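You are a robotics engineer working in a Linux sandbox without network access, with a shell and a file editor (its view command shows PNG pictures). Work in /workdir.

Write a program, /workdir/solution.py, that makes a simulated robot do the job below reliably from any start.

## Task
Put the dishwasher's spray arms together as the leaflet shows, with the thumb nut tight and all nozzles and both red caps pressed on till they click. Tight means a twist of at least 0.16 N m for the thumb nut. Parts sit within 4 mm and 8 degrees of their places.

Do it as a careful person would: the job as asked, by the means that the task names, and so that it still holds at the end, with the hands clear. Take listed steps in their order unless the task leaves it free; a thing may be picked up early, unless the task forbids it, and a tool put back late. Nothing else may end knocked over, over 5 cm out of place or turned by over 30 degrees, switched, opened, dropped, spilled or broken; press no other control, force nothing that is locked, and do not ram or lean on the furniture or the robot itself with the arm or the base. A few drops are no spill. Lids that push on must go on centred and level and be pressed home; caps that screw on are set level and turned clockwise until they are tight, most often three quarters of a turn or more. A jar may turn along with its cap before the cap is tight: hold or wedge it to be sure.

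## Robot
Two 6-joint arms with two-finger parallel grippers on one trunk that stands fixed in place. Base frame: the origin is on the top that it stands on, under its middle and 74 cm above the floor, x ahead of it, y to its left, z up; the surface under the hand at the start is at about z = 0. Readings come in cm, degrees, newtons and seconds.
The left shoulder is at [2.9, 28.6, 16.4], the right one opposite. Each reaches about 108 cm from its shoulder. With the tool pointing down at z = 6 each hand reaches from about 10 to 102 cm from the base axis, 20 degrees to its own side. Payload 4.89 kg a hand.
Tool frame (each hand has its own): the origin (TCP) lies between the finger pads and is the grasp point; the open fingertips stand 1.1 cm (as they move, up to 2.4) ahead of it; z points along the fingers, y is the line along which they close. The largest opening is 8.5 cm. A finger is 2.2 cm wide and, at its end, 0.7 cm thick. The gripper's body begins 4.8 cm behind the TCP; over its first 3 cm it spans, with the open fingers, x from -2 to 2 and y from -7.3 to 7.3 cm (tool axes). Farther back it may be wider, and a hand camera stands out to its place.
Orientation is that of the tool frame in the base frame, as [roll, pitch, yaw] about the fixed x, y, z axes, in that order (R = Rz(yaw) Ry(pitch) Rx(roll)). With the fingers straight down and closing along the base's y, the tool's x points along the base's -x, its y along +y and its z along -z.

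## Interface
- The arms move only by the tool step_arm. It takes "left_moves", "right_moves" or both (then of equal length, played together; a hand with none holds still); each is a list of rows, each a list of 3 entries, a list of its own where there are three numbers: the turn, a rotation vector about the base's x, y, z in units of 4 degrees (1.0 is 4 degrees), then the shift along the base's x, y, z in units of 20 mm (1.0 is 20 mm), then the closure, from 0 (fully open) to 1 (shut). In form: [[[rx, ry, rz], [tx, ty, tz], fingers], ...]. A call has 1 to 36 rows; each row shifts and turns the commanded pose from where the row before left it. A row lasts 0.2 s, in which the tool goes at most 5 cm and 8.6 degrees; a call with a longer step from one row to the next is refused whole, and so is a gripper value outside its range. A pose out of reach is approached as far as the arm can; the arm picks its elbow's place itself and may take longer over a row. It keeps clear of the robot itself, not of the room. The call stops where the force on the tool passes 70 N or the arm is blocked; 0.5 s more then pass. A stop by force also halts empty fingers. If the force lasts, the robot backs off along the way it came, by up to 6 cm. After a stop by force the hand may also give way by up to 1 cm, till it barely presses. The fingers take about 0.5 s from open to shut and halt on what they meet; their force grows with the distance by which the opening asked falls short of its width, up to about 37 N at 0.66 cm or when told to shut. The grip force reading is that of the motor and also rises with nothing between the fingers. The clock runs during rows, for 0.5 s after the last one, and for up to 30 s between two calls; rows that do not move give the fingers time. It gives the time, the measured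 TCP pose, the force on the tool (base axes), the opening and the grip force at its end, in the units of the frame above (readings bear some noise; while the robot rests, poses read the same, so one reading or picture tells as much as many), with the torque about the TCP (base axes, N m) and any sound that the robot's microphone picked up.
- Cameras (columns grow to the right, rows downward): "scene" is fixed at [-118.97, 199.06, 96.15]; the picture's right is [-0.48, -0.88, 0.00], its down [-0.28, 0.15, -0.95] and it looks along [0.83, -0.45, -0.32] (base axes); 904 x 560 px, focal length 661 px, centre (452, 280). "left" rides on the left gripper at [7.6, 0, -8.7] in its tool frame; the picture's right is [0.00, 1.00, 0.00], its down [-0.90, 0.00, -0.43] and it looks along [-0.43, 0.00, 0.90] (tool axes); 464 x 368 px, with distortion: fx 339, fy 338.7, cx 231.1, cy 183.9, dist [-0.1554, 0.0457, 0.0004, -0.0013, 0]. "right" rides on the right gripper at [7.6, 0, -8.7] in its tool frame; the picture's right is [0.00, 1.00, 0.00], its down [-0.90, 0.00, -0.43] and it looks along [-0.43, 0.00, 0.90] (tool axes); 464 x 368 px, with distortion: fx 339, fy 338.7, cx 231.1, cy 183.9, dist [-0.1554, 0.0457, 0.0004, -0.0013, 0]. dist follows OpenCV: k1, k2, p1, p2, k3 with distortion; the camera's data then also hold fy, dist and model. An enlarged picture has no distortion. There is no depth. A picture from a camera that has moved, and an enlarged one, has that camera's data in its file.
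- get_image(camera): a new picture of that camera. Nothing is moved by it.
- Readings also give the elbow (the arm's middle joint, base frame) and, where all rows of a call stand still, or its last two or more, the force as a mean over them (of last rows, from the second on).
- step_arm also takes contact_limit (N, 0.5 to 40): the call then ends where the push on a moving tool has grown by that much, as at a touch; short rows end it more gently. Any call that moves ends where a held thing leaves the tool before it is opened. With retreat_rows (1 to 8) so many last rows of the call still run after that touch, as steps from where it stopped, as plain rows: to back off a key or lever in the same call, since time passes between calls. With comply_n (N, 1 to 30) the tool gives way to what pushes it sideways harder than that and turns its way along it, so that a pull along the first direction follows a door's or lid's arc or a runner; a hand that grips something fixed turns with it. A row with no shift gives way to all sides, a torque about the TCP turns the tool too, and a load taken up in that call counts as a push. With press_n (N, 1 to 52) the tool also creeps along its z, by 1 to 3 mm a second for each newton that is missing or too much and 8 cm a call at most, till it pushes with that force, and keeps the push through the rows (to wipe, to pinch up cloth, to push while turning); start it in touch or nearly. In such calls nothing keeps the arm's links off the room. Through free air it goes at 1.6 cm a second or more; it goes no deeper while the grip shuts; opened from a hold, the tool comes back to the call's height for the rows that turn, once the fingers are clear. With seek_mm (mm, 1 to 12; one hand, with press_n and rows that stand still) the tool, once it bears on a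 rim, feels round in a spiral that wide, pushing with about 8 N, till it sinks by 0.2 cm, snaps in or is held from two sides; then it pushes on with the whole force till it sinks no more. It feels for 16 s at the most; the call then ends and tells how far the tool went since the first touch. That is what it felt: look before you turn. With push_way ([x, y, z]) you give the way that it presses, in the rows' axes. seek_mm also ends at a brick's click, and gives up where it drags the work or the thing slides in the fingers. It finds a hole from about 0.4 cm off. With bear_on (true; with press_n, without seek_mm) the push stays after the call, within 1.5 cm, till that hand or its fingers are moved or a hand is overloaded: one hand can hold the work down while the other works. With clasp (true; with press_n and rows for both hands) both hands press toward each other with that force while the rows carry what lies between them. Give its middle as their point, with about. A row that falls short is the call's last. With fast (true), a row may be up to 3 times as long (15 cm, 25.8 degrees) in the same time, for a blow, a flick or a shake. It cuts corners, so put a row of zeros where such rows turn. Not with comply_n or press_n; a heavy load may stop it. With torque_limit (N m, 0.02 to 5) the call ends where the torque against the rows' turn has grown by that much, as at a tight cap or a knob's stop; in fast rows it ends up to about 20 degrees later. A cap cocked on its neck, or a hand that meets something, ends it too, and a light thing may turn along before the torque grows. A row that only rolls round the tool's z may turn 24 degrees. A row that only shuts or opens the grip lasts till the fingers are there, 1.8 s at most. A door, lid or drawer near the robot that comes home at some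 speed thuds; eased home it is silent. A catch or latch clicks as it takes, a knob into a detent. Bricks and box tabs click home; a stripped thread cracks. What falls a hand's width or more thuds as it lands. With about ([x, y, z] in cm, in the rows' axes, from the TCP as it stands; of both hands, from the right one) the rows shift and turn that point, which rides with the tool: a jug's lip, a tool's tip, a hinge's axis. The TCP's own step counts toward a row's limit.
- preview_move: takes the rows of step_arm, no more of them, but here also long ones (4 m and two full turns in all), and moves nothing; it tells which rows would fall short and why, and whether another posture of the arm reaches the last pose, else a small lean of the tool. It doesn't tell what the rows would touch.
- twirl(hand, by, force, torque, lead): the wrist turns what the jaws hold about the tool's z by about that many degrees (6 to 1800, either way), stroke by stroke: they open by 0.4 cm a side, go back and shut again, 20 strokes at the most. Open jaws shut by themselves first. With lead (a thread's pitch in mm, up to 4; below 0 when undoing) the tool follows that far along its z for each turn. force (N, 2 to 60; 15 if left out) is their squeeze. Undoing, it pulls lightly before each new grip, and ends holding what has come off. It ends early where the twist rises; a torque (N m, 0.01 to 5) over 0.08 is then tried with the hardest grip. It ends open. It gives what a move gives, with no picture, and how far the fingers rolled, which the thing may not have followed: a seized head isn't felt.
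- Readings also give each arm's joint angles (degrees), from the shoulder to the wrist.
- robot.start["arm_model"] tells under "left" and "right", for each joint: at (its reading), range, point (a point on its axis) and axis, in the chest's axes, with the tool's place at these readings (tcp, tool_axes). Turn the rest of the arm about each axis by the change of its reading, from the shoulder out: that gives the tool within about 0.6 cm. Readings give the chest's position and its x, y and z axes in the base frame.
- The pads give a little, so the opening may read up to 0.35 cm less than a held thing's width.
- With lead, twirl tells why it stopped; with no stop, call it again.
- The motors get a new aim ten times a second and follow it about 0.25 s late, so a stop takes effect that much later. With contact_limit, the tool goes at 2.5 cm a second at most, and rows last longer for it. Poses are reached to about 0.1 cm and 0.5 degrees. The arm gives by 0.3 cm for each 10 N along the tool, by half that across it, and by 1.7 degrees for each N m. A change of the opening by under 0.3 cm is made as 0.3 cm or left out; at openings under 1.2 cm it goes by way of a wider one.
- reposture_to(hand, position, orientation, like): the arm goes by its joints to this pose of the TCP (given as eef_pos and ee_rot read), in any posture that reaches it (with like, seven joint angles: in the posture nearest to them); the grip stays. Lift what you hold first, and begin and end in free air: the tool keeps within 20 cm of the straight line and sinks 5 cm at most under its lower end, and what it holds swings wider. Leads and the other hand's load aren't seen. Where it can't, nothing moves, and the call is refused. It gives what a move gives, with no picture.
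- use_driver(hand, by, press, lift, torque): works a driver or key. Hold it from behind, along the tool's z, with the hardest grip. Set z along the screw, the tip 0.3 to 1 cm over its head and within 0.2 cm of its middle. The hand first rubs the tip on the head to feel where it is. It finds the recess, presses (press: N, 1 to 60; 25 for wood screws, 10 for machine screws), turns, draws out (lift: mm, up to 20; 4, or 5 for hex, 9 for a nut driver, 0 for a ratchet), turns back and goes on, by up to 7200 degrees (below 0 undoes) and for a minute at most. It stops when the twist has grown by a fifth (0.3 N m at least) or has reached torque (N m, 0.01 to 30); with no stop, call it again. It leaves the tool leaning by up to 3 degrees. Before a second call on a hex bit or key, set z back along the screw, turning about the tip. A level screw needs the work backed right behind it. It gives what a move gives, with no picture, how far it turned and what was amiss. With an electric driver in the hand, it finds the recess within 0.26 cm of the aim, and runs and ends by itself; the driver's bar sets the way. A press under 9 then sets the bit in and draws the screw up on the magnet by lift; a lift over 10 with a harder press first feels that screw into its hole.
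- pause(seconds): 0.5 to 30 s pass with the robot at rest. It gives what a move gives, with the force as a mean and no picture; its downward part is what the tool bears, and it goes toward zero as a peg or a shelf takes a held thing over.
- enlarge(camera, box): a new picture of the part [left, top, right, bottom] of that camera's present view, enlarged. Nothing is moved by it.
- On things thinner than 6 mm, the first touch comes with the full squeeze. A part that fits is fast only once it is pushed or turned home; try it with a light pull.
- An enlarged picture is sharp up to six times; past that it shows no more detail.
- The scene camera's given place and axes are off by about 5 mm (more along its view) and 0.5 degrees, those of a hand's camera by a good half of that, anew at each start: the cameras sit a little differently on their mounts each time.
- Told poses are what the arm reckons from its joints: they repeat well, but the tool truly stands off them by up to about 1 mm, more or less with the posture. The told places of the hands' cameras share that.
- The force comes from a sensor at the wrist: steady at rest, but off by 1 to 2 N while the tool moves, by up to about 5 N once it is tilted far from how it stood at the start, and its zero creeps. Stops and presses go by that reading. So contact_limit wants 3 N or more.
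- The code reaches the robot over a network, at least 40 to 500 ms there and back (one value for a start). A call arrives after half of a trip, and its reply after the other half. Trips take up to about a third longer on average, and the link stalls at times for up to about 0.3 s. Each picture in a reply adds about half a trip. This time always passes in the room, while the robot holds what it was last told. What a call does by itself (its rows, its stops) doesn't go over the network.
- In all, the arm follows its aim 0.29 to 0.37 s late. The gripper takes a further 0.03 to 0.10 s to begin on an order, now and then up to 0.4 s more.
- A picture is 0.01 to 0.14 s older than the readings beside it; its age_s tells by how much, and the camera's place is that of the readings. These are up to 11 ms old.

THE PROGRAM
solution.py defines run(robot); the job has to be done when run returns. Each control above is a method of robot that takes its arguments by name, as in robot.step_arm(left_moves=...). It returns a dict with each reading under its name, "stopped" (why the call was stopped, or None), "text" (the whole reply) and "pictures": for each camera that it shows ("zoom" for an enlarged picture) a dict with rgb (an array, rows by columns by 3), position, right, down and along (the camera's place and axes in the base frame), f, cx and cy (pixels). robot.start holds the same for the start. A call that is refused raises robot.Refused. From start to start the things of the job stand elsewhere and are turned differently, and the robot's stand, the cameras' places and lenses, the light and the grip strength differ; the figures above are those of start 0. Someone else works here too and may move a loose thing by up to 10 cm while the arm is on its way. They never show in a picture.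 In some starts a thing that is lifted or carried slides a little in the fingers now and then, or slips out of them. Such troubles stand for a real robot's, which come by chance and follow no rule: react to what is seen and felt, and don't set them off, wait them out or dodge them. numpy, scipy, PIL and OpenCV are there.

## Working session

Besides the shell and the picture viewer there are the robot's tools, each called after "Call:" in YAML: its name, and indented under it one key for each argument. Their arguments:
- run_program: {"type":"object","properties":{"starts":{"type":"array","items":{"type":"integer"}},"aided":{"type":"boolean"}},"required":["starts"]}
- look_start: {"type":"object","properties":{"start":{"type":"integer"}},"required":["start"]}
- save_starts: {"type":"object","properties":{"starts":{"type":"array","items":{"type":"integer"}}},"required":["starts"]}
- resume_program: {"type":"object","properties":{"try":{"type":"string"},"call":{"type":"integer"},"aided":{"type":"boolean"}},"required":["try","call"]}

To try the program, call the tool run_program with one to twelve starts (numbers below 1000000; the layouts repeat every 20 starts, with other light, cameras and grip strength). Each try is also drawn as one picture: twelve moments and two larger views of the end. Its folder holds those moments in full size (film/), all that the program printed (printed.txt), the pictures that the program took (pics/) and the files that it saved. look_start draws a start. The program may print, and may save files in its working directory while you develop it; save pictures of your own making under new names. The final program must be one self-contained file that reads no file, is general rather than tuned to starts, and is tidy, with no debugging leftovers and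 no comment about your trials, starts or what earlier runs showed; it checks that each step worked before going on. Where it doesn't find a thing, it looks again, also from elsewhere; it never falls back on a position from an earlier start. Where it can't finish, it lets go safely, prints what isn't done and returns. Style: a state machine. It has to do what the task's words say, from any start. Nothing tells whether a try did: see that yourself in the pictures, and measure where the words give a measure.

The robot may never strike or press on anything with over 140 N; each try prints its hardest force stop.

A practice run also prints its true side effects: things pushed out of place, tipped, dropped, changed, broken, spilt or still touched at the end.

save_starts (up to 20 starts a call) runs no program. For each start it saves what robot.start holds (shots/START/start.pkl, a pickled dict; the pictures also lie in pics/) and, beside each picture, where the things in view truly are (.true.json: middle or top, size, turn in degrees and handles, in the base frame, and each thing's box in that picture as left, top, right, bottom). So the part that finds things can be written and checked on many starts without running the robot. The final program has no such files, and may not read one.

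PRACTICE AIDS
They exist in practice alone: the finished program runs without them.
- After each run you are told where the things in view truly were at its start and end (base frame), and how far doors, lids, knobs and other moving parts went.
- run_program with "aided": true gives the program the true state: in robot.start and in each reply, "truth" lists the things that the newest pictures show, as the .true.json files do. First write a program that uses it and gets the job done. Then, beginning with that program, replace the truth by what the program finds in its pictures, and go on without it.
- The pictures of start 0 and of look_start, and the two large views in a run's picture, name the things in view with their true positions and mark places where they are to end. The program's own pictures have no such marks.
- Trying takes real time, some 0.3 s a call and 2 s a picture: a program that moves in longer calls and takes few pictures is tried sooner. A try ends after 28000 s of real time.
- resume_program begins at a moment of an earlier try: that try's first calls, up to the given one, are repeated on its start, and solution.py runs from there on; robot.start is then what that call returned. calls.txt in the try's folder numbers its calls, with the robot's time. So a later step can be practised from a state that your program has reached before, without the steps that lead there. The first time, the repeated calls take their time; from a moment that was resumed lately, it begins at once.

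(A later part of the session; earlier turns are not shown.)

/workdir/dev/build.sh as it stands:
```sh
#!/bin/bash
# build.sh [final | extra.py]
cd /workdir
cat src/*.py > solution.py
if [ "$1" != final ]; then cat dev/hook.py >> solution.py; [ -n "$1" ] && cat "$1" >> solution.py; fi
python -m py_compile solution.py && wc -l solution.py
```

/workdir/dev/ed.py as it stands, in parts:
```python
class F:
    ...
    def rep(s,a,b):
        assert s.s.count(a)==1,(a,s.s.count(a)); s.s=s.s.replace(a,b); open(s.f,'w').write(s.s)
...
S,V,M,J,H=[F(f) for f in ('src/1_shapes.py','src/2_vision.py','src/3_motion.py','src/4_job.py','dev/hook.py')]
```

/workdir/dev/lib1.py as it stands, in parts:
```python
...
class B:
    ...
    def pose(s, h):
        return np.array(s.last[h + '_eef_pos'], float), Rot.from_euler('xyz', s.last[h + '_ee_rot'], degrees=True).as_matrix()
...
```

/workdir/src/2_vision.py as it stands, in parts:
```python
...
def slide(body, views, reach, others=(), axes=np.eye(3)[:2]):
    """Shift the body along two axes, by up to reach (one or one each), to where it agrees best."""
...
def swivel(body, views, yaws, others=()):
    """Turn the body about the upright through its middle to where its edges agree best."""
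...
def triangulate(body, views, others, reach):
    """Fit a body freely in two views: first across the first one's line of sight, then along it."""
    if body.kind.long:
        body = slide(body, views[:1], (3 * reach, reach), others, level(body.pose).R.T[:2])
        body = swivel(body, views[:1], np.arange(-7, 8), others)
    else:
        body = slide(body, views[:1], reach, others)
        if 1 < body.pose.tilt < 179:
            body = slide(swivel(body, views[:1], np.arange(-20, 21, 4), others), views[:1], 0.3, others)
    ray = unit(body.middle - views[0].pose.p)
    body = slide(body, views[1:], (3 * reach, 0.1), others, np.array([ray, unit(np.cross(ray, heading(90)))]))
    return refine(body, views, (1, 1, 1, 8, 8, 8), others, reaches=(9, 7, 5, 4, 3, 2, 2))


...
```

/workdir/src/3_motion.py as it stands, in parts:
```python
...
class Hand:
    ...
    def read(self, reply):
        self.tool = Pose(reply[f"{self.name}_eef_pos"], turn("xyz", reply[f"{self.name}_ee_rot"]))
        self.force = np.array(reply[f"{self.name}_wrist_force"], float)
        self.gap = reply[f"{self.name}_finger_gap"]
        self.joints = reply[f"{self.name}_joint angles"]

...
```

```bash
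cd /workdir && sed -n 1,380p src/4_job.py
```

```text
# ------------------------------------------------------------------------------------ job

TRAY_FLOOR = 0.4
LOOKOUTS = [(36, 37), (36, -37), (35, -2), (20, 18), (20, -18), (52, 38), (52, -44), (30, -58), (28, 54)]
PALM = 4.95             # the TCP may go this far below the spindle's tip
LUGS_WIDTH, LUGS_GRIP_Z = 5.15, 5.97
NUT_TORQUE, NUT_PITCH = 0.22, 1.25
MOST_PUSH = 50.0
ARM_GIVE, SIDE_GIVE = 0.03, 0.015       # cm for each N, along the tool and across it
MOST_PROUD, MOST_ASKEW = 0.35, 4.5
TIPPED = 40.0           # a part with more tilt than this has to be turned over
LEAST_LEAN, MOST_LEAN, MOST_ROLL = -30.0, 60.0, 45.0    # of the tool, as it turns a part over
HUB_MIDDLE = 0.85
MOST_SETBACKS = 10


class State(Enum):
    SURVEY = auto()
    FIND_FOOT = auto()
    PLAN = auto()
    FIND_PART = auto()
    PICK = auto()
    LET_GO = auto()
    LAY_DOWN = auto()
    THREAD_ON = auto()
    TIGHTEN = auto()
    TURN_ARMS = auto()
    HOLD_ARM = auto()
    PRESS_ON = auto()
    PUSH_HOME = auto()
    STRAIGHTEN = auto()
    CHECK = auto()
    FINISH = auto()
    DONE = auto()


class FootLost(Exception):
    """The foot is not where it was last seen."""


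@dataclass(eq=False)
class Step:
    """A part's place in the frame of the foot, whose x runs along the wash arm."""
    kind: Kind
    seat: Pose
    entry: float          # the height at which it meets the spindle or its stub
    arm: Kind = None      # the arm that it is or sits on
    yaw: float = 0.0      # the tool's, as it brought the part
    placed: bool = False  # the part has left the fingers there
    fast: bool = False    # it has clicked or is tight
    done: bool = False
    doubtful: bool = False
    setbacks: int = 0

    @property
    def pressed(self):
        return self.kind in (CAP, NOZZLE)


def leaflet():
    """The steps in the leaflet's order."""
    seats = {kind: Pose(UP * kind.seat_z, turn("z", 90 * (kind is RINSE))) for kind in (SCREEN, RING, WASH, RINSE, NUT)}
    steps = [Step(kind, seat, FOOT.height, kind if kind.long else None) for kind, seat in seats.items()]
    for kind, arm in ((CAP, WASH), (NOZZLE, RINSE)):
        places = [seats[arm] @ half @ stub for half in HALVES for stub in arm.stubs]
        steps += [Step(kind, place, place.p[2] + arm.stub.height, arm) for place in places]
    return steps


def grasp_pose(point, width, yaw, lean=0.0):
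    """The tool's pose with the pads round the upright through the point, and down to it."""
    R = tool_turn(yaw, lean)
    slant = np.radians(abs(lean))
    pad = point + UP * (1.1 * np.sin(slant) + 0.5 * np.cos(slant))
    return Pose(pad - R[:, 2] * (fingertip(width) - 0.5), R)


class Way(NamedTuple):
    """A way to take a part: the tool's yaw and lean, its shift along the pads and its rise over a tray's rim."""
    yaw: float
    lean: float
    shift: float = 0.0
    rise: float = 0.0

    def resembles(self, other):
        return (self == other) + (abs(wrap(self.yaw - other.yaw, 180)) < 45 and self.rise == other.rise)


def ways_to_take(part):
    """The ways in which a part may be gripped, the best first. Near its shoulder a hand has to lean."""
    kind, tilt = part.kind, part.pose.tilt
    yaws, leans, shifts, rises = (0, 30, -30, 60, -60, 90, -90), (0, 12, 22), (0, 0.55, -0.55), (0,)
    if kind.long:
        yaws = [wrap(part.pose.yaw, 180) + flip - part.pose.yaw for flip in (0, 180)]
        leans, shifts, rises = (0, 12), (0, 3.5, -3.5), (0, 1.1 - kind.grip_z)
    turns = list(itertools.product(yaws, leans))
    if tilt > 180 - TIPPED and not kind.long:
        turns = [(yaw, LEAST_LEAN) for yaw in yaws + (120, -120)] + turns
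    elif tilt > TIPPED and not kind.long:
        yaws = [bearing(sign * part.pose.R[:, 2]) for sign in (-1, 1)]
        turns = [(yaws[0], lean) for lean in (LEAST_LEAN, -15, 0)] + [(yaws[1], lean) for lean in (30, 15, 0)]
        turns += [(yaws[0], 22), (yaws[1], -22)]
    ways = [Way(*both, shift, rise) for rise in rises for shift in shifts for both in turns]
    return ways + [Way(yaw, 38) for yaw in yaws if abs(yaw) <= 90 and not kind.long]


def taking(part, way):
    """The tool's pose for one of the ways to take a part."""
    kind, pose, yaw = part.kind, part.pose, way.yaw + part.pose.yaw * part.kind.long
    if pose.tilt > TIPPED and kind.long:
        pose = pose.turned(from_rotvec(-bearing(pose.R[2, :0:-1]) * pose.R[:, 0]), pose.apply(HUB_MIDDLE * UP))
    elif pose.tilt > TIPPED:
        depth = abs(pose.R[2, 2]) * kind.height / 2 + np.hypot(*pose.R[:2, 2]) * kind.radius
        shift = way.shift - 0.35 * np.sign(way.lean)
        return grasp_pose(part.middle + (0.2 - depth) * UP + shift * heading(yaw), kind.width, yaw, way.lean)
    point = pose.apply((kind.grip_z + way.rise) * UP)
    tilting = from_rotvec(pose.tilt * unit(np.cross(UP, pose.R[:, 2])))
    return grasp_pose(point + way.shift * heading(yaw), kind.width, yaw, way.lean).turned(tilting, point)


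def toward_camera(pose):
    """The level directions of a tool's x, on whose side the camera sits, and of its y."""
    across = unit(pose.R[:, 1] * [1, 1, 0])
    return np.cross(UP, across), across


class Job:
    """The state machine: each state is the method of its name, and returns the next state."""

    def __init__(self, robot):
        self.rig = Rig(robot)
        self.steps = leaflet()
        self.loose = []         # the parts that are known to lie about
        self.homes = []         # the parts as they lay at first
        self.foot = None        # the pose of the foot, with what is on it
        self.step = self.steps[0]
        self.part = None        # where the step's part was last seen
        self.tried = []         # the ways in which taking it has failed
        self.awkward = False    # it is held in a way that doesn't serve to put it in its place
        self.hand = self.rig.hands[0]
        self.holder = None      # the hand that holds an arm's other half

    def run(self):
        state = State.SURVEY
        while state is not State.DONE:
            try:
                state = getattr(self, state.name.lower())()
            except Dropped:
                state = self.setback("it slipped out of the fingers", State.LET_GO)
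            except FootLost:
                state = self.setback("the foot has moved", State.FIND_FOOT)
            except (Hindered, self.rig.robot.Refused) as trouble:
                state = self.setback(trouble, State.PLAN)

    def setback(self, what, state):
        print(f"{self.step.kind.name}: {what}")
        self.step.setbacks += 1
        return state if self.step.setbacks <= MOST_SETBACKS else State.FINISH

    # ---- what is known

    @property
    def seat(self):
        return self.foot @ self.step.seat

    def assembly(self, arms=(None, WASH, RINSE)):
        """The foot with the parts on it, or only those that go with some arms, as one body."""
        parts = [(FOOT, Pose())] * (None in arms)
        parts += [(step.kind, step.seat) for step in self.steps if step.done and step.arm in arms]
        return Body(joined(parts), self.foot)

    def surroundings(self, but=None):
        return [body for body in self.loose if body is not but] + [self.assembly()]

    # ---- looking

    def see_foot(self, hand, point, radius, others=(), swing=4):
        """Fit the assembly round a point of it. Its arms have some play, so only one of them is fitted."""
        arm = self.step.arm if self.step.pressed else WASH
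        body = self.assembly((None, arm))
        others = [*others, self.assembly({WASH, RINSE} - {arm}), *hand.load]
        if self.holder and self.holder is not hand:
            others.append(fingers(self.holder.tool, self.holder.gap))
        view = self.rig.zoom(hand, point, radius)
        body = slide(body, [view], 1.0, others)
        if body.kind.long and swing:
            body = slide(swivel(body, [view], np.arange(-swing, swing + 0.1, 0.8), others), [view], 0.3, others)
        body = refine(body, [view], (1, 1, 0, 0, 0, 3 * body.kind.long), others, pivot=point)
        if body.match < body.kind.match:
            raise FootLost
        self.foot = body.pose
        return view

    def see_stub(self, hand):
        """Fit the arm round the step's stub, and then that stub alone."""
        view = self.see_foot(hand, self.seat.p, 3.2, swing=0)
        stub = locate(Body(self.step.arm.stub, self.seat), [view], 0.25, hand.load)
        if stub.match > stub.kind.match:
            self.foot = self.foot.shifted(stub.pose.p - self.seat.p)

    def see_held(self, hand):
        """Fit the part in the fingers, which may have slid down or swung."""
        kind, before = hand.held.kind, hand.load[0]
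        view = self.rig.zoom(hand, before.middle, 6.0 if kind.radius > 2 else 2.2)
        fits = []
        for sunk in (0, 0.25, 0.5, 0.8):
            part = Body(kind, before.pose.shifted(-sunk * UP))
            part = slide(part, [view], (0.4, 0.2), axes=np.array(toward_camera(hand.tool)))
            fits.append(refine(part, [view], (0.3, 0.15, 0.15, 0.5, 2, 3 * kind.long), axes=hand.tool.R))
        part = max(fits, key=lambda part: part.match - 0.15 * abs(part.middle[2] - before.middle[2]))
        swing = before.pose.R @ part.pose.R.T
        if part.match > kind.match:
            slight = not kind.long and np.linalg.norm(to_rotvec(swing)) < 2.5
            hand.held = Body(kind, hand.tool.inverse() @ (part.pose.turned(swing, part.middle) if slight else part.pose))

    def see_placed(self, hand, yaw):
        """Fit the part on its spindle or stub, where it may stand proud, turned or askew."""
        step, kind = self.step, self.step.kind
        look = grasp_pose(np.r_[self.seat.p[:2], step.entry + 2.2], kind.width, yaw)
        ahead, across = toward_camera(look)
        self.rig.go(hand, hand.aim.at_height(max(look.p[2], hand.aim.p[2])), look.shifted(2.5 * ahead))
        part = Body(kind, self.seat)
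        view = self.see_foot(hand, part.middle, 4 if step.pressed else 9, [part], swing=0 if step.pressed else 4)
        others, fits = [self.assembly()], []
        for tilt in (0, -12, 12) if step.pressed else (0,):
            part = Body(kind, self.seat.turned(from_rotvec(tilt * across), self.seat.p + 0.5 * UP).shifted(0.8 * UP))
            part = slide(part, [view], (1.2, 0.05), others, np.array([UP, across]))
            if kind.long:
                part = swivel(part, [view], np.arange(-15, 16), others)
            doubt = (0.03, 0.03, 1, 5, 5, 0) if step.pressed else (0.02, 0.02, 1, 0, 0, 3 * kind.long)
            fits.append(refine(part, [view], doubt, others))
        return max(fits, key=lambda part: part.match - 0.005 * part.pose.tilt)

    def look_from(self, hand, pose):
        """Go as near to a viewpoint as the hand can, with empty fingers out of the picture."""
        if not hand.held:
            self.rig.set_fingers(hand, WIDEST)
        self.rig.play({hand: self.rig.route(hand, pose)}, 4.0)

    def overlook(self, hand, place):
        """A picture from straight above a place."""
        self.park(self.rig.other(hand))
        self.look_from(hand, hand.viewpoint([*place[:2], 0], 44, lean=CAMERA_LEAN))
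        return self.rig.picture(hand)

    def confirm(self, hand, body):
        """The body as two close pictures from different sides show it, or None."""
        kind, views = body.kind, []
        facing = wrap(body.pose.yaw, 180) if kind.long and not kind.fixed_z else 0
        for yaw in (45, -45):
            self.look_from(hand, hand.viewpoint(body.middle, 36, facing + yaw, 8))
            views.append(self.rig.zoom(hand, body.middle, min(kind.radius, 10) + 3.5))
        if kind.fixed_z:
            body = locate(locate(body, views[:1], 1.5), views, 0.5)
            return body if body.match > kind.match else None
        body = recognise(body, views, [self.assembly()])
        return body if body.match > max(kind.match, 0.28 if kind.long else 0.45) and body.middle[2] > 0.4 else None

    def strays(self, view, kind, near):
        """What may be parts of a kind in a picture, other than the things whose places are known."""
        known = [body.middle for body in self.loose if body.kind.hue == kind.hue]
        known += [(self.foot @ step.seat).apply(UP) for step in self.steps if step.done and step.kind.hue == kind.hue]
        known += [self.foot.apply(z * UP) for z in (1, 3) if not kind.hue]
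        floors = [TRAY_FLOOR] if kind.hue else [TRAY_FLOOR, 2.0, 4.0]
        found = distinct(body for floor in floors for body in guesses(view, kind, floor))
        found.sort(key=lambda body: 0.01 * span(body.middle, near) - body.match)
        return [body for body in found if (kind.hue or body.match > 0.6 * kind.match)
                and all(span(*view.project([body.middle, point])) > 1.2 * view.scale(point) for point in known)]

    # ---- moving

    def park(self, hand):
        """Take a hand out of the other's way."""
        if hand is self.holder:
            self.holder = None
            self.rig.release(hand, hand.gap)
        place = np.array([38, 42 * hand.side, 24])
        if span(hand.aim.p, place) > 7 or hand.aim.p[2] < 20:
            self.rig.travel(hand, Pose(place, tool_turn(0, max(hand.angles(hand.aim)[1], 0) if hand.held else 0)))

    def placing(self, hand, place, yaw):
        """The tool's pose that puts the held part at a place; a round part is turned to suit the yaw."""
        tool = place @ hand.held.pose.inverse()
        off = wrap(yaw - hand.angles(tool)[0])
        return tool.turned(turn("z", 180 * (abs(off) > 90) if hand.held.kind.long else off), place.p)

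    def choose(self, hand, poses, gap, bodies):
        """The number of the first pose that the hand reaches and has room at, or None."""
        for number, pose in enumerate(poses):
            if has_room(pose, gap, bodies) and self.rig.reaches(hand, *self.rig.route(hand, pose)):
                return number
        return None

    def line_up(self, yaws):
        """Bring the held part just above its spindle or stub; returns the tool's pose with it seated."""
        rig, hand, step = self.rig, self.hand, self.step
        kind, rise = step.kind, UP * (step.entry - step.seat.p[2])

        def seated(yaw):
            if kind is WASH:
                self.foot = Pose(self.foot.p)
            return self.placing(hand, self.seat, yaw)

        yaws = np.roll(yaws, -(step.setbacks // 3))
        number = self.choose(hand, [seated(yaw).shifted(rise) for yaw in yaws], kind.width, [])
        if number is None:
            raise Hindered("its place is out of reach")
        tool = seated(yaws[number])
        step.yaw = hand.angles(tool)[0]
        ahead, across = toward_camera(tool)
        aside = -kind.peek[0] * ahead + kind.peek[1] * across * np.sign(across[1] * hand.side + 0.5)
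        rig.travel(hand, tool.shifted(rise + 2.5 * UP + aside))
        if step.pressed:
            self.see_stub(hand)
        else:
            self.see_foot(hand, self.foot.apply(4 * UP), 10 if kind in (RINSE, NUT) else 7.5)
        self.see_held(hand)
        tool = seated(yaws[number])
        rig.go(hand, tool.shifted(rise + 2.5 * UP), tool.shifted(rise + 1.0 * UP), stride=1.5)
        return tool

    def lean_on(self, floor):
        """Push down till it clicks, giving way sideways, while the holder bears down on the other half as much."""
        rig, hand, holder = self.rig, self.hand, self.holder
        lever = span(self.seat.p, self.foot.p) / self.step.arm.hold_at
        rig.clicked, zero, held_at = False, hand.force, holder.aim
        rig.feel(hand, floor, 3)
        try:
            for count in range(45):
                *aside, push = hand.force - zero
                if rig.clicked or push > MOST_PUSH or hand.tool.p[2] < floor.p[2]:
                    break
                centring = count < 8 and push > 5 and np.hypot(*aside) > 1.0
                down = 0.0 if centring else 0.1 if push < 8 else 0.16
                shift = np.r_[np.clip(SIDE_GIVE * np.array(aside), -0.06, 0.06), -down]
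                counter = held_at.shifted(-UP * ARM_GIVE * lever * max(push + 20 * down, 0))
                if not rig.play({hand: [hand.aim.shifted(shift)], holder: [counter]}, 1.0, rest=0):
                    break
        finally:
            rig.play({hand: [hand.aim.at_height(hand.tool.p[2] + 0.1)], holder: [held_at]}, 1.0)

    def let_arm_settle(self):
        """Grip the arm afresh, so that it lies level again if it has slid in the holder's fingers."""
        self.rig.grip(self.holder, self.step.arm.hold_width + 0.7)
        self.rig.grip(self.holder)

    # ---- states

    def survey(self):
        """Find the parts on both trays, and from more views of them how the cameras sit."""
        rig = self.rig
        rig.play({hand: [hand.aim.at_height(max(hand.aim.p[2], 36)),
                         hand.viewpoint([36, 37 * hand.side, 0], 47, lean=CAMERA_LEAN),
                         hand.viewpoint([36, 37 * hand.side, 0], 44, lean=CAMERA_LEAN)] for hand in rig.hands}, 4.0)
        views = {hand: [rig.picture(hand)] for hand in rig.hands}
        seen = []
        for kind in (CAP, NOZZLE, NUT, RING, WASH, SCREEN, RINSE):
            found = [body for hand in rig.hands for body in sight(views[hand][0], kind, TRAY_FLOOR)
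                     if rig.nearer(body.middle) is hand and span(body.middle, (36, 37 * hand.side)) < 24
                     and not any(overlap(body, other) for other in seen)]
            seen += distinct(found)[:sum(step.kind is kind for step in self.steps)]
        own = {hand: [body for body in seen if rig.nearer(body.middle) is hand] for hand in rig.hands}
        middles = {hand: np.mean([body.middle for body in own[hand]], axis=0) for hand in rig.hands if len(own[hand]) > 2}
        for distance, yaw in ((30, 70), (25, 0), (30, -70)) if middles else ():
            rig.play({hand: [hand.viewpoint(middle, distance, yaw)] for hand, middle in middles.items()}, 4.0)
            for hand in middles:
                views[hand].append(rig.picture(hand))
        for hand in middles:
            hand.mount, own[hand] = calibrate(views[hand], own[hand])
        self.loose = [body for hand in rig.hands for body in own[hand] if body.match > body.kind.match]
        self.homes = sorted(self.loose, key=lambda body: -body.middle[0])
        return State.FIND_FOOT

    def find_foot(self):
        """Look for the foot, with what is on it by now."""
        kind = self.assembly().kind
        near = (35, -2) if self.foot is None else self.foot.p[:2] + (3, 0)
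        for place in [near] + sorted(LOOKOUTS, key=lambda place: span(place, near)):
```

```bash
cd /workdir && sed -n 381,720p src/4_job.py
```

```text
            hand = self.hand if self.hand.held else self.rig.nearer(place)
            view = self.overlook(hand, place)
            found = [body for body in sight(view, kind, 0.0) if not any(overlap(body, other) for other in self.loose)]
            for body in found[:2]:
                body = self.confirm(hand, body)
                if body:
                    self.foot = body.pose
                    return State.PLAN
        return self.setback("the foot is nowhere to be seen", State.FINISH)

    def plan(self):
        """Choose the part, the hand and the place that come next, and what has to be done first."""
        pending = [step for step in self.steps if not step.done]
        if not pending:
            return State.FINISH
        if self.foot is None:
            return State.FIND_FOOT
        kind = pending[0].kind
        if self.step.done or not self.step.placed:
            parts = [body for body in self.loose if body.kind is kind]
            if parts and not self.hand.held:
                self.part = max(parts, key=lambda body: (self.rig.nearer(body.middle) is self.hand, body.middle[0]))
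                self.hand = self.rig.nearer(self.part.middle)
            self.step = min((step for step in pending if step.kind is kind),
                            key=lambda step: (round(self.turn_needed(step)), span(step.seat.p, (0, 0))))
            if not (parts or self.hand.held):
                return State.FIND_PART
            if self.hand.held and self.awkward:
                return State.LAY_DOWN
            if self.part.pose.tilt > TIPPED:
                return State.PICK
        if self.step.pressed and self.turn_needed(self.step):
            return State.TURN_ARMS
        if self.step.pressed and self.holder is not self.rig.other(self.hand):
            return State.HOLD_ARM
        if self.step.placed:
            return State.CHECK
        if not self.hand.held:
            return State.PICK
        return State.PRESS_ON if self.step.pressed else State.THREAD_ON

    def turn_needed(self, step):
        """How far the arms have to turn clockwise till a step's stub is on the working hand's side."""
        angle = (bearing(self.foot.R @ step.seat.p) - 90 * self.hand.side) % 360
        return angle if step.pressed and 12 < angle < 348 else 0.0

    def find_part(self):
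        """Look for a part that is not where it was, first near there."""
        kind = self.step.kind
        near = self.part.middle if self.part else LOOKOUTS[0]
        for hand in self.rig.hands:
            if hand is self.holder:
                self.park(hand)
        for place in [near] + sorted(LOOKOUTS, key=lambda place: span(place, near)):
            hand = self.rig.nearer(place)
            view = self.overlook(hand, place)
            for body in self.strays(view, kind, near)[:3]:
                body = self.confirm(hand, body)
                if body:
                    self.loose.append(body)
                    self.park(hand)
                    return State.PLAN
        return self.setback("it is nowhere to be seen", State.FINISH)

    def pick(self):
        """Look at the part from close by, and take it."""
        rig, hand, part = self.rig, self.hand, self.part
        kind, opening = part.kind, part.kind.width + 1.5
        if self.holder is not rig.other(hand):
            self.park(rig.other(hand))
        ways = sorted(ways_to_take(part), key=lambda way: sum(map(way.resembles, self.tried)))
        poses = [taking(part, way) for way in ways]
        number = self.choose(hand, poses, opening, self.surroundings(but=part))
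        if number is None:
            self.park(rig.other(hand))
            self.park(hand)
            number = self.choose(hand, poses, opening, self.surroundings(but=part))
        if number is None:
            return self.setback("it lies out of reach", State.FINISH)
        way, tipped = ways[number], part.pose.tilt > TIPPED
        self.tried.append(way)
        self.awkward = tipped or way.lean > 25 or abs(way.shift) > 1 or way.rise > 0
        self.loose.remove(part)
        rig.set_fingers(hand, opening)
        rig.travel(hand, taking(part, way).shifted(4.0 * UP))
        for _ in range(3):
            before = part
            view = rig.zoom(hand, part.middle, min(kind.radius, 5) + 2.5)
            part = locate(part, [view], 2.5 if kind.long else 1.2, [self.assembly()], z=0.05)
            if part.match < kind.match:
                return self.setback("it is not where it was", State.FIND_PART)
            if span(part.middle, before.middle) < 0.5:
                break
            rig.go(hand, taking(part, way).shifted(4.0 * UP))
        self.part, grasp = part, taking(part, way)
        rig.go(hand, grasp.shifted(3.2 * UP))
        if rig.feel(hand, grasp, 8) > 0.3:
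            return self.setback("the fingers met something", State.FIND_PART)
        if tipped and not kind.long:
            rig.feel(hand, grasp.shifted(-0.6 * UP), 4)
            rig.go(hand, hand.aim.at_height(hand.tool.p[2] + 0.25))
        rig.grip(hand)
        narrowest = RINSE.hold_width if kind.long and self.awkward else kind.width
        if not narrowest - 0.25 < hand.gap < kind.width + 0.25:
            rig.release(hand, max(hand.gap, kind.width))
            return self.setback("the fingers did not close on it", State.FIND_PART)
        held = hand.tool.inverse() @ part.pose
        hand.held, hand.taken_at, hand.taken_gap = Body(kind, held.shifted([0, -held.p[1], 0])), hand.tool, hand.gap
        self.tried = []
        rig.go(hand, hand.aim.at_height(TRAVEL_Z), stride=2.0)
        return State.PLAN

    def let_go(self):
        """Open the fingers, which may have shut on something else once the part had left them."""
        hand, step = self.hand, self.step
        self.rig.release(hand, step.kind.width)
        self.part = Body(step.kind, Pose(hand.tool.p).at_height(TRAY_FLOOR))
        step.placed = span(hand.tool.p, self.seat.p) < 2.5
        return State.PLAN if step.placed else State.FIND_PART

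    def lay_down(self):
        """Turn the held part toward upright as far as the wrist safely can, and lay it on a tray."""
        rig, hand, kind = self.rig, self.hand, self.step.kind
        self.park(rig.other(hand))
        x, y, z = hand.held.pose.R[:, 2]
        homes = [home for home in self.homes if (home.kind is kind or not (kind.long or home.kind.long))
                 and not any(overlap(home, body) for body in self.loose)]
        poses = []
        for home in sorted(homes, key=lambda home: rig.nearer(home.middle) is not hand):
            if kind.long:
                R = tool_turn(wrap(home.pose.yaw, 180), 0, np.clip(bearing([-z, y]), -MOST_ROLL, MOST_ROLL))
            else:
                R = tool_turn(30 * np.sign(home.middle[1]), np.clip(bearing([-z, x]), LEAST_LEAN, MOST_LEAN))
            poses.append(Pose(home.pose.apply(UP) - R @ hand.held.middle, R))
        number = self.choose(hand, [pose.shifted(kind.long * UP) for pose in poses], hand.gap + 1.1, self.surroundings())
        if number is None:
            raise Hindered("there is no room to lay it down")
        rig.travel(hand, poses[number].shifted(4.5 * UP))
        rig.feel(hand, poses[number].shifted(-0.5 * UP), 4)
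        rig.go(hand, hand.aim.shifted(0.15 * UP))
        self.part = hand.load[0]
        rig.release(hand, hand.gap)
        rig.go(hand, hand.aim.shifted(-4 * hand.aim.R[:, 2]), stride=1.0)
        return self.setback("it had to be laid down and taken afresh", State.FIND_PART)

    def thread_on(self):
        """Put the held part down over the spindle."""
        rig, hand, kind = self.rig, self.hand, self.step.kind
        self.park(rig.other(hand))
        tool = self.line_up([-80 * hand.side, 80 * hand.side] if kind is RINSE else [0, -45 * hand.side])
        goal = tool.at_height(max(tool.p[2] - 0.1, FOOT.height - PALM + 0.25))
        rig.feel(hand, goal, 8)
        if hand.tool.p[2] - tool.p[2] > kind.leeway:
            rig.seek(hand)
            tool = hand.tool.at_height(tool.p[2])
            rig.feel(hand, tool.at_height(goal.p[2]), 8)
        if hand.tool.p[2] - tool.p[2] > kind.leeway:
            return self.setback("it did not go down the spindle", State.PLAN)
        rig.go(hand, hand.aim.at_height(hand.tool.p[2] + 0.05))
        self.step.placed = True
        rig.release(hand, kind.width)
        return State.CHECK

    def tighten(self):
        """Screw the nut down, or back a little if it has gone tight too early."""
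        rig, hand, step = self.rig, self.hand, self.step
        grasp = grasp_pose(np.r_[self.foot.p[:2], self.part.pose.p[2] + NUT.grip_z], NUT.width, 0)
        rig.set_fingers(hand, NUT.width + 1.5)
        rig.go(hand, grasp.at_height(hand.aim.p[2]), grasp.shifted(2 * UP))
        if rig.feel(hand, grasp, 8) > 0.3:
            return self.setback("the fingers met something", State.CHECK)
        way = -1 if step.fast else 1
        reply = rig.call("twirl", hand=hand.name, by=-400 if step.fast else 1800, force=20, torque=NUT_TORQUE,
                         lead=way * NUT_PITCH)
        hand.aim = hand.tool
        rig.release(hand, NUT.width + 0.4)
        step.fast = way > 0 and "rose to the torque" in reply["text"]
        step.setbacks += 1
        return State.CHECK if step.setbacks <= MOST_SETBACKS else State.FINISH

    def turn_arms(self):
        """Take the wash arm by its lugs and turn both arms clockwise, the way that keeps the nut tight."""
        rig, hand = self.rig, self.rig.other(self.hand)
        self.park(self.hand)
        if hand is self.holder:
            self.holder = None
            rig.release(hand, hand.gap)

        def grasp(flip, by=0.0):
            return grasp_pose(self.foot.apply(LUGS_GRIP_Z * UP), LUGS_WIDTH, self.foot.yaw + flip - by)

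        def arc(flip, by):
            return [grasp(flip, by * share) for share in (0.5, 1)]

        for most, flip in itertools.product((190, 95), (90, -90)):
            by = min(self.turn_needed(self.step), most)
            unwinds = hand.angles(grasp(flip))[0] > hand.angles(grasp(flip, by + 8))[0] + by
            if unwinds and rig.reaches(hand, *rig.route(hand, grasp(flip)), *arc(flip, by + 8)):
                break
        else:
            raise Hindered("the arms cannot be turned")
        rig.set_fingers(hand, LUGS_WIDTH + 1.5)
        rig.travel(hand, grasp(flip).shifted(4.5 * UP))
        self.see_foot(hand, self.foot.apply(6 * UP), 10)
        rig.go(hand, grasp(flip).shifted(3.5 * UP))
        if rig.feel(hand, grasp(flip), 8) > 0.3:
            return self.setback("the fingers met something", State.PLAN)
        rig.grip(hand)
        if abs(hand.gap - LUGS_WIDTH) < 0.3:
            before = hand.tool.yaw
            rig.play({hand: arc(flip, by)}, 1.0, torque_limit=1.0)
            self.foot = self.foot.turned(turn("z", hand.tool.yaw - before), self.foot.p)
        else:
            self.step.setbacks += 1
        rig.release(hand, hand.gap + 0.3)
        rig.go(hand, hand.aim.shifted(4.5 * UP))
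        self.see_foot(hand, self.foot.apply(6 * UP), 10)
        return State.PLAN

    def hold_arm(self):
        """Grip the half of the arm that lies across from the stub."""
        rig, hand, arm = self.rig, self.rig.other(self.hand), self.step.arm
        self.park(self.hand)

        def grasp(flip):
            outward = -unit(self.foot.R @ self.step.seat.p * [1, 1, 0])
            point = self.foot.p + arm.hold_at * outward + (arm.seat_z + arm.hold_z) * UP
            return grasp_pose(point, arm.hold_width, bearing(outward) + flip)

        number = self.choose(hand, [grasp(180)], arm.hold_width + 1.6, self.loose)
        if number is None:
            raise Hindered("the arm cannot be held")
        rig.set_fingers(hand, arm.hold_width + 1.6)
        rig.travel(hand, grasp(180).shifted(4.5 * UP))
        self.see_foot(hand, grasp(180).p - 2 * UP, 9)
        rig.go(hand, grasp(180).shifted(3.8 * UP))
        if rig.feel(hand, grasp(180), 6) > 0.3:
            return self.setback("the fingers met something", State.PLAN)
        rig.grip(hand)
        if abs(hand.gap - arm.hold_width) > 0.3:
            rig.release(hand, max(hand.gap, arm.hold_width))
            return self.setback("the fingers did not close on the arm", State.PLAN)
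        self.holder = hand
        return State.PLAN

    def press_yaws(self):
        """Yaws at a stub that keep the camera, or the body of a leaning hand, away from the holder."""
        outward = bearing(self.foot.R @ self.step.seat.p) + 180
        leaning = self.hand.held and self.hand.angles(self.hand.aim)[1] > 8
        return [outward + self.hand.side * off for off in ((135, 90, 180, 45) if leaning else (0, 45, 90))]

    def press_on(self):
        """Press the held part onto its stub."""
        rig, hand, step = self.rig, self.hand, self.step
        tool = self.line_up(self.press_yaws())
        self.lean_on(tool.shifted(-0.5 * UP))
        if not rig.clicked and hand.tool.p[2] - tool.p[2] > step.entry - step.seat.p[2] - 0.1:
            return self.setback("it did not go onto its stub", State.PLAN)
        step.placed = True
        rig.release(hand, step.kind.width)
        self.let_arm_settle()
        return State.CHECK

    def push_home(self):
        """Push a part that stands on its stub home with shut fingers."""
        rig, hand, step = self.rig, self.hand, self.step
        home = grasp_pose(self.seat.apply(step.kind.height * UP), 0.0, hand.angles(hand.aim)[0])
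        rig.grip(hand)
        rig.go(hand, home.at_height(hand.aim.p[2]), home.shifted(1.8 * UP))
        self.lean_on(home.shifted(-min(0.6 + 0.2 * step.setbacks, 1.4) * UP))
        rig.go(hand, hand.aim.shifted(UP))
        rig.grip(hand, step.kind.width + 1.5)
        self.let_arm_settle()
        return self.setback("it needed another push", State.CHECK)

    def straighten(self):
        """Grip a part that sits askew on its stub and turn it upright."""
        rig, hand, part = self.rig, self.hand, self.part
        grasp = grasp_pose(part.pose.apply(0.4 * UP), part.kind.width, hand.angles(hand.aim)[0])
        ahead, across = toward_camera(grasp)
        askew = np.degrees(np.arcsin(part.pose.R[:, 2] @ ahead))
        rig.set_fingers(hand, part.kind.width + 1.5)
        rig.go(hand, grasp.at_height(hand.aim.p[2]), grasp.shifted(2 * UP))
        if rig.feel(hand, grasp, 6) < 0.3:
            rig.grip(hand)
            rig.play({hand: [hand.aim.turned(from_rotvec(askew * np.cross(ahead, UP)), part.pose.apply(0.5 * UP))]}, 0.5)
            rig.release(hand, part.kind.width)
        return self.setback("it sat askew", State.CHECK)

    def check(self):
        """Look how the part sits, if need be also from another side."""
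        hand, step, kind = self.hand, self.step, self.step.kind
        step.fast |= step.pressed and self.rig.clicked
        self.rig.clicked = False
        self.part = self.see_placed(hand, step.yaw)
        if self.part.match < kind.match:
            self.part = self.see_placed(hand, step.yaw - 25 * np.sign(wrap(step.yaw + 35 * hand.side)))
        part = self.part
        if part.match < kind.match and not step.fast:
            step.placed = False
            return self.setback("it is not in its place", State.FIND_PART)
        if kind is WASH:
            self.foot = Pose(self.foot.p, level(part.pose).R)
        down, upright = part.pose.p[2] - step.seat.p[2] < MOST_PROUD, part.pose.tilt < MOST_ASKEW
        step.done = down and upright and (step.fast or not (step.pressed or kind is NUT))
        if step.done:
            print(f"{kind.name}: done")
            return State.PLAN
        if step.pressed and step.setbacks >= MOST_SETBACKS - 1:
            step.done = step.doubtful = True
            return State.PLAN
        if kind is NUT:
            return State.TIGHTEN
        if step.pressed:
            return State.PUSH_HOME if upright else State.STRAIGHTEN
        step.placed = False
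        self.loose.append(part)
        return self.setback("it has not gone right down", State.PLAN)

    def finish(self):
        """Put down what is still held, take the hands clear and tell how it stands."""
        rig = self.rig
        for hand in sorted(rig.hands, key=lambda hand: hand is self.holder):
            try:
                if hand.held:
                    rig.travel(hand, hand.taken_at.shifted(3 * UP))
                    rig.feel(hand, hand.taken_at, 5)
                    rig.release(hand, hand.gap)
                self.park(hand)
            except (Dropped, Hindered, rig.robot.Refused):
                hand.held = None
        missing = [step.kind.name for step in self.steps if step.doubtful or not step.done]
        print("Not done: " + ", ".join(missing) if missing else "The spray arms are together.")
        return State.DONE


def run(robot):
    Job(robot).run()
```

```bash
cd /workdir && cat dev/hook.py dev/ed.py dev/rec.py dev/recshow.py dev/ev.sh dev/res.sh
```

```text
# ================= DEV HOOK (not part of the final file)
import pickle, time, traceback
_LOG = open('log.txt', 'w'); _REC = []; _G = dict(n=0, truth=[], t=0.0, depth=0)
np.set_printoptions(precision=2, suppress=True, linewidth=200)
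_N = {'red cap': 'flushing cap', 'nozzle': 'rinse nozzle', 'assembly': 'spindle foot'}
def _log(*a): print(*a, file=_LOG, flush=True)
class _Robot:
    def __init__(s, r): s.r = r; s.start = r.start; s.Refused = r.Refused
    def __getattr__(s, name):
        def f(**kw):
            _G['n'] += 1
            try: o = getattr(s.r, name)(**kw)
            except s.r.Refused as e:
                _log('  #%d REFUSED' % _G['n'], name, e); raise
            if name == 'preview_move':
                if 'fall short' in o['text']: _log('  #%d preview' % _G['n'], o['text'][:150].replace('\n', ' '))
            elif name in ('get_image', 'enlarge'):
                t = o.get('truth')
                _G['truth'] = (t['things'] if isinstance(t, dict) else t) or []
                _G['pic'] = _G['n']
            else:
                _G['t'] = o['time_s']
                extra = [x[:110] for x in o['text'].split('\n') if not x.startswith(('time_s', 'left_', 'right_', 'chest', 'left joints', 'right joints', 'stops so far', 'truth', 'head pan'))]
                hs = [h for h in ('left', 'right') if h + '_moves' in kw or kw.get('hand') == h]
                _log('  #%d %.1f' % (_G['n'], o['time_s']), '' if name == 'step_arm' else name, *['%s %s %s F%s g%.2f' % (h[0], np.array(o[h + '_eef_pos']), np.round(Rotation.from_matrix(turn('xyz', o[h + '_ee_rot']) @ DOWN).as_euler('ZYX', degrees=True), 1), np.array(o[h + '_wrist_force']), o[h + '_finger_gap']) for h in hs],
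                     {k: v for k, v in kw.items() if not k.endswith('_moves')} or '', extra or '')
            return o
        return f
_view = Rig.view
def _v(self, hand, data):
    v = _view(self, hand, data); v.n = _G['n']
    d = {k: x for k, x in data.items() if k != 'rgb'}
    d['png'] = cv2.imencode('.png', data['rgb'][..., ::-1])[1].tobytes()
    pickle.dump(dict(data=d, mount=hand.mount, tool=(hand.tool.p, hand.tool.R), gap=hand.gap, hand=hand.name, truth=_G['truth'], state=_G.get('state')), open('v%04d.pkl' % v.n, 'wb'))
    return v
Rig.view = _v
def _ser(b): return (b.kind.name, getattr(b.kind, 'parts', None), b.pose.p, b.pose.R, b.match)
_joined = joined
def joined(parts):
    k = _joined(parts); k.parts = [(a.name, p.p, p.R) for a, p in parts]; return k
_refine = refine
def refine(body, views, doubt, others=(), **kw):
    b = _refine(body, views, doubt, others, **kw)
    if _G['depth'] == 0 and b.match > 0:
        ts = [t for t in _G['truth'] if t['name'] == _N.get(b.kind.name, b.kind.name)]
        s = ''
        if ts:
            t = min(ts, key=lambda t: np.linalg.norm(np.array(t['centre']) - b.middle))
            s = 'err %s tilt %s' % (b.middle - t['centre'], t['tilt'])
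        _log('    fit', [v.n for v in views], b.kind.name, b.pose.p, 'yaw %.1f tilt %.1f' % (b.pose.yaw, b.pose.tilt), 'moved', b.pose.p - body.pose.p, 'm %.2f' % b.match, s)
        _REC.append(dict(views=[v.n for v in views], state=_G.get('state'), before=_ser(body), after=_ser(b), doubt=doubt, others=[_ser(o) for o in others]))
        pickle.dump(_REC, open('fits.pkl', 'wb'))
    return b
def _quiet(f, show):
    def g(*a, **k):
        _G['depth'] += 1
        try: r = f(*a, **k)
        finally: _G['depth'] -= 1
        show(a, r); return r
    return g
sight = _quiet(sight, lambda a, r: r and _log('    sight', a[0].n, a[1].name, [(b.pose.p[:2].round(1).tolist(), round(b.match, 2)) for b in r[:7]]))
Job.strays = _quiet(Job.strays, lambda a, r: _log('    strays', a[1].n, a[2].name, [(b.middle.round(1).tolist(), round(b.match, 2)) for b in r[:5]], 'TRUE', [(t['centre'], t['tilt']) for t in _G['truth'] if t['name'] == _N.get(a[2].name, a[2].name) and all(span(t['centre'], b.middle) > 0.6 for b in a[0].loose) and not (t['centre'][2] > 6 and t['tilt'] < 5)]))
calibrate = _quiet(calibrate, lambda a, r: _log('    mount', r[0], [(b.kind.name[:4], b.pose.p[:2].round(2).tolist(), round(b.match, 2)) for b in r[1]]))
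for _s in State:
    if hasattr(Job, _s.name.lower()):
        def _w(f, name):
            def g(self):
                _G['state'] = name
                if name != 'PLAN': _log('==', name, self.step.kind.name, self.hand.name, 'call', _G['n'], 't', _G['t'], 'cpu %.0f' % time.process_time())
                if name in ('PLAN', 'TIGHTEN', 'CHECK', 'FIND_PART'): _save(self, name)
                if _STOP(self, name): return State.DONE
                return f(self)
            return g
        setattr(Job, _s.name.lower(), _w(getattr(Job, _s.name.lower()), _s.name))
def _held(f):
    def g(self, hand):
        b0 = hand.load[0]; _G['depth'] += 1
        try: f(self, hand)
        finally: _G['depth'] -= 1
        b = hand.load[0]; ts = [t for t in _G['truth'] if t['name'] == _N.get(b.kind.name, b.kind.name)]
        t = min(ts, key=lambda t: np.linalg.norm(np.array(t['centre']) - b.middle)) if ts else None
        _log('    held [%d]' % _G['pic'], b.kind.name, b.pose.p, 'tilt %.1f' % b.pose.tilt, 'moved', (b.middle - b0.middle) @ hand.tool.R, 'err %s tilt %s' % (b.middle - t['centre'], t['tilt']) if t else '')
        _REC.append(dict(views=[_G['pic']], state=_G.get('state'), before=_ser(b0), after=_ser(b), doubt=None, others=[]))
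    return g
Job.see_held = _held(Job.see_held)
def _placed(f):
    def g(self, hand, yaw):
        _G['depth'] += 1
        try: b = f(self, hand, yaw)
        finally: _G['depth'] -= 1
        ts = [t for t in _G['truth'] if t['name'] == _N.get(b.kind.name, b.kind.name)]
        t = min(ts, key=lambda t: np.linalg.norm(np.array(t['centre']) - b.middle)) if ts else None
        _log('    fit [%d] placed' % _G['pic'], b.kind.name, b.pose.p, 'yaw %.1f tilt %.1f' % (b.pose.yaw, b.pose.tilt), 'proud %.2f m %.2f' % (b.pose.p[2] - self.step.seat.p[2], b.match), 'err %s tilt %s' % (b.middle - t['centre'], t['tilt']) if t else '')
        _REC.append(dict(views=[_G['pic']], state=_G.get('state'), before=_ser(b), after=_ser(b), doubt=None, others=[_ser(self.assembly())]))
        pickle.dump(_REC, open('fits.pkl', 'wb'))
        return b
    return g
Job.see_placed = _placed(Job.see_placed)
_print = print
def print(*a, **k):
    if k: return _print(*a, **k)
    _log('!!', *a)
    if not str(a[0]).endswith(': done'): _print(*a)
def _STOP(job, name): return False
def _AFTER(job): pass
def _rec(f):
    def g(body, views, others):
        _G['depth'] += 1
        try: b = f(body, views, others)
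        finally: _G['depth'] -= 1
        ts = [t for t in _G['truth'] if t['name'] == _N.get(b.kind.name, b.kind.name)]
        t = min(ts, key=lambda t: np.linalg.norm(np.array(t['centre']) - b.middle)) if ts else None
        _log('    recognise', [v.n for v in views], b.kind.name, b.middle, 'yaw %.1f tilt %.1f m %.2f' % (b.pose.yaw, b.pose.tilt, b.match), 'err %s tilt %s' % (b.middle - t['centre'], t['tilt']) if t else '')
        _REC.append(dict(views=[v.n for v in views], state='RECOGNISE', before=_ser(body), after=_ser(b), doubt=None, others=[_ser(o) for o in others]))
        pickle.dump(_REC, open('fits.pkl', 'wb'))
        return b
    return g
recognise = _rec(recognise)
_KINDS = {k.name: k for k in (RINSE_STUB, FOOT, SCREEN, RING, WASH, RINSE, NUT, CAP, NOZZLE)}
_CLASSES = {c.__name__: c for c in (Job, Rig, Hand, Step, Body, Pose, Camera, Way)}
def _save(job, name):
    class P(pickle.Pickler):
        def persistent_id(s, o):
            if isinstance(o, Kind): return 'K' + o.name
            if isinstance(o, _Robot): return 'R'
            if isinstance(o, type) and o.__name__ in _CLASSES: return 'C' + o.__name__
    with open('job%04d.pkl' % _G['n'], 'wb') as f: P(f, protocol=2).dump((job, name, _G['n']))
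_RESUME = None
def run(robot):
    try:
        if _RESUME:
            import io, base64
            r = _Robot(robot)
            class U(pickle.Unpickler):
                def persistent_load(s, i): return r if i == 'R' else _KINDS[i[1:]] if i[0] == 'K' else _CLASSES[i[1:]]
            job, name, _G['n'] = U(io.BytesIO(base64.b64decode(_RESUME))).load()
            Job.survey = lambda self: State[name]
            job.run()
        else:
            job = Job(_Robot(robot)); job.run()
        _AFTER(job)
    except Exception:
        _log(traceback.format_exc()); raise
class F:
    def __init__(s,f): s.f='/workdir/'+f; s.s=open(s.f).read()
    def rep(s,a,b):
        assert s.s.count(a)==1,(a,s.s.count(a)); s.s=s.s.replace(a,b); open(s.f,'w').write(s.s)
    def between(s,a,b,new):
        assert s.s.count(a)==1,(a,s.s.count(a)); i=s.s.index(a); j=s.s.index(b,i+len(a)); s.s=s.s[:i]+new+s.s[j:]; open(s.f,'w').write(s.s)
S,V,M,J,H=[F(f) for f in ('src/1_shapes.py','src/2_vision.py','src/3_motion.py','src/4_job.py','dev/hook.py')]
# rec.py 'runs glob' kinds...   re-run recognise on recorded views
exec(open('/workdir/dev/vt.py').read())
from multiprocessing import Pool
cv2.setNumThreads(1)
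_N={'red cap':'flushing cap','nozzle':'rinse nozzle'}
def one(a):
    run,f=a
    views=[rv(run,n) for n in f['views']]; b=deser(f['before'])
    ts=[t for v in views for t in v.d['truth'] if t['name']==_N.get(b.kind.name,b.kind.name)]
    t=min(ts,key=lambda t:span(t['centre'],b.middle)) if ts else dict(centre=[0,0,0],tilt=-1)
    real=span(t['centre'],b.middle)<(12 if b.kind.long else 3)
    t0=time.process_time(); r=recognise(b,views,[deser(o) for o in f['others']]); dt=time.process_time()-t0
    return dict(run=run,views=f['views'],kind=b.kind.name,real=real,t=t,dt=dt,best=(r.middle,r.pose.R,r.pose.tilt,r.match,r.found),fits=[(x.middle,x.pose.R,x.pose.tilt,x.match,x.found) for x in FITS])
jobs=[(run,f) for run in sorted(glob.glob(sys.argv[1])) for f in fits(run) if f['state']=='RECOGNISE' and any(k in f['before'][0] for k in sys.argv[2:]) and not (run.endswith('019_start106') and f['views'][0]>200)]
with Pool(2) as p: R=p.map(one,jobs)
pickle.dump(R,open('/tmp/rec.pkl','wb')); print(len(R),'cpu',np.mean([r['dt'] for r in R]))
import pickle,numpy as np,sys
np.set_printoptions(precision=1,suppress=True)
for r in pickle.load(open('/tmp/rec.pkl','rb')):
    t=r['t']; ok=lambda f: r['real'] and np.linalg.norm(f[0]-t['centre'])<0.7 and abs(f[2]-t['tilt'])<12
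    g=[f for f in r['fits'] if ok(f)]; b=[f for f in r['fits'] if not ok(f)]
    fmt=lambda L:' '.join('%3.0f/%.2f/%d'%f[2:] for f in {id(x):x for x in (max(L,key=lambda f:f[3]),max(L,key=lambda f:f[3]*f[4]))}.values()) if L else '-'
    if 'all' in sys.argv or not ok(r['best']) and r['real'] or g and b and (max(f[3]*f[4] for f in b)>0.8*max(f[3]*f[4] for f in g)) or not r['real'] and 'false' in sys.argv:
        print(r['run'].split('start')[1],r['views'][0],r['kind'][:7],t['tilt'] if r['real'] else 'none','OK' if ok(r['best']) else 'BAD','| good',fmt(g),'| bad',fmt(b))
#!/bin/bash
# ev.sh run  : setbacks and recognitions in short
python - "$1" <<'P'
import re,sys
out=[]
for l in open(sys.argv[1]+'/log.txt'):
    m=re.search(r'recognise \[(\d+).*?\[(.*?)\] yaw .*? tilt ([\d.]+) m ([\d.]+)(?: err \[(.*?)\] tilt (\d+))?',l)
    if m:
        p=[float(x) for x in m[2].split()]; e=sum(float(x)**2 for x in (m[5] or '99').split())**.5
        out.append('[%s %.0f,%.0f t%.0f/%s m%s%s]'%(m[1],p[0],p[1],float(m[3]),m[6],m[4][1:],' ERR%.1f'%e if e>.6 else ''))
    elif l.startswith('!! NEXT'): out.append('\n '+l.split()[-1]+':')
    elif l.startswith('!!') and not re.search('recovered|FAILED$|done$',l):
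        out.append(re.sub(r'^(thumb nut|red cap|nozzle|wash arm|rinse arm|filter screen|bearing ring):? ','',l[3:].strip()).replace('it had to be laid down and taken afresh','LAID').replace('it slipped out of the fingers','slip').replace('the fingers ','').replace('there is no room to lay it down','NOROOM')+';')
    elif 'passed its limit' in l or 'blocked' in l: out.append('STOP'+l.split()[0])
s=' '.join(out); print(re.sub(r'((?:[^;\n]+;))\1{2,}',r'\1 xN',s))
P
#!/bin/bash
# res.sh run call [stop-expression]   builds a solution.py that resumes the job saved at that call
cd /workdir
python -c "
import base64,sys
print('_RESUME = %r' % base64.b64encode(open('runs/$1/job%04d.pkl'%$2,'rb').read()))
print('def _STOP(job, name): return ${3:-False}')" > /tmp/res.py
dev/build.sh /tmp/res.py
```

```bash
cd /workdir && python - <<'E'
exec(open('dev/ed.py').read())
V.rep('''        if 1 < body.pose.tilt < 179:
            body = slide(swivel(body, views[:1], np.arange(-20, 21, 4), others), views[:1], 0.3, others)
''','')
E
cat dev/vt.py; dev/build.sh; time python dev/rec.py 'runs/022*' nut; python dev/recshow.py
```

```text
import pickle, glob, sys, time, numpy as np, cv2
for _f in sorted(glob.glob('/workdir/src/*.py')): exec(open(_f).read())
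np.set_printoptions(precision=2,suppress=True,linewidth=200)
NAMES={'spindle foot':FOOT,'filter screen':SCREEN,'bearing ring':RING,'wash arm':WASH,'rinse arm':RINSE,'thumb nut':NUT,'flushing cap':CAP,'rinse nozzle':NOZZLE}
KINDS={k.name:k for k in [*NAMES.values(),RINSE_STUB]}
def toolpose(r,h): return Pose(r[h+'_eef_pos'],Rotation.from_euler('xyz',r[h+'_ee_rot'],degrees=True).as_matrix())
def load(f,mount=np.zeros(6),h=None):
    d=pickle.load(open(f,'rb')); hid=[]
    if 'reading' in d:
        r=d['reading']
        h=min(('left','right'),key=lambda h:np.linalg.norm(np.array(r[h+'_eef_pos'])-d['position']))
        hid=[fingers(toolpose(r,h),r[h+'_finger_gap'])]
    v=View(d,mount,hid); v.hand=h
    return v
def rv(run,n):
    d=pickle.load(open('%s/v%04d.pkl'%(run,n),'rb')); data=d['data']
    data['rgb']=cv2.imdecode(np.frombuffer(data['png'],np.uint8),1)[...,::-1]
    v=View(data,d['mount'],[fingers(Pose(*d['tool']),d['gap'])]); v.d=d; v.tool=Pose(*d['tool']); v.n=n
    return v
def deser(s):
    name,parts,p,R,m=s
    if name=='fingers': return Body(Kind('fingers',[],0,0),Pose(p,R))
    k=joined([(KINDS[a],Pose(q,Q)) for a,q,Q in parts]) if parts is not None else KINDS[name]
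    return Body(k,Pose(p,R),m)
def fits(run): return pickle.load(open(run+'/fits.pkl','rb'))
def truth_bodies(T):
    out={}
    for L in (T.values() if isinstance(T,dict) else [T]):
        for t in (L['things'] if isinstance(L,dict) else L):
            if t['name'] in NAMES:
                k=NAMES[t['name']]
                out[(t['name'],*t['centre'][:2])]=Body(k,Pose([*t['centre'][:2],t['foot_top_z'][0]],turn('z',t['yaw']+(90 if k is RINSE else 0))))
    return list(out.values())
def overlay(v,bodies,sc=2,others=(),text=''):
    im=cv2.resize(v.rgb.astype(np.uint8),None,fx=sc,fy=sc,interpolation=cv2.INTER_CUBIC)
    for b in bodies:
        p,t=v.edges(b,[o for o in list(bodies)+list(others) if o is not b])
        if not len(p): continue
        px,n=v.drawn(b.pose,p,t); m,s=v.nearest_edges(px,n,2)
        for q,mm,ss in zip(px,m,s):
            cv2.circle(im,(int((q[0]+.5)*sc),int((q[1]+.5)*sc)),1 if sc>1.2 else 0,(0,255,0) if abs(mm)<1.3 and ss>.45 else (255,0,0),-1)
    cv2.putText(im,text,(4,16),0,.5,(255,255,0),1)
    return im
def sheet(ims,cols,f='/tmp/m.png'):
    h=max(i.shape[0] for i in ims); w=max(i.shape[1] for i in ims); rows=(len(ims)+cols-1)//cols
    M=np.zeros((h*rows,w*cols,3),np.uint8)
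    for k,i in enumerate(ims): M[(k//cols)*h:(k//cols)*h+i.shape[0],(k%cols)*w:(k%cols)*w+i.shape[1]]=i
    cv2.imwrite(f,M[...,::-1])
1756 solution.py
52 cpu 4.133781428826923
142 86 thumb n 90 BAD | good  89/0.25/109  90/0.24/132 | bad  36/0.33/154
142 92 thumb n 90 BAD | good  86/0.27/136 | bad  24/0.35/156
142 98 thumb n 90 BAD | good  91/0.28/137 | bad  36/0.34/160
143 56 thumb n 90 BAD | good  88/0.28/142 | bad  39/0.30/144 176/0.27/181
143 62 thumb n 90 BAD | good  93/0.29/131 | bad  40/0.30/145 179/0.26/173
143 76 thumb n 90 BAD | good  93/0.30/132 | bad  40/0.30/143
143 119 thumb n 180 OK | good 178/0.46/308 | bad  11/0.50/233
143 148 thumb n 90 BAD | good  91/0.28/128 | bad   7/0.33/151
143 154 thumb n 90 BAD | good - | bad  88/0.35/172
143 168 thumb n 90 BAD | good  89/0.16/81 | bad  34/0.30/143
146 56 thumb n 90 BAD | good  88/0.28/146 | bad  35/0.34/163 178/0.30/203
146 62 thumb n 90 BAD | good  92/0.30/148 | bad  38/0.36/167 171/0.32/210
162 111 thumb n 90 BAD | good  88/0.28/132 | bad  34/0.33/154 175/0.28/185
real	1m58.498s
user	3m15.444s
sys	0m21.810s
```

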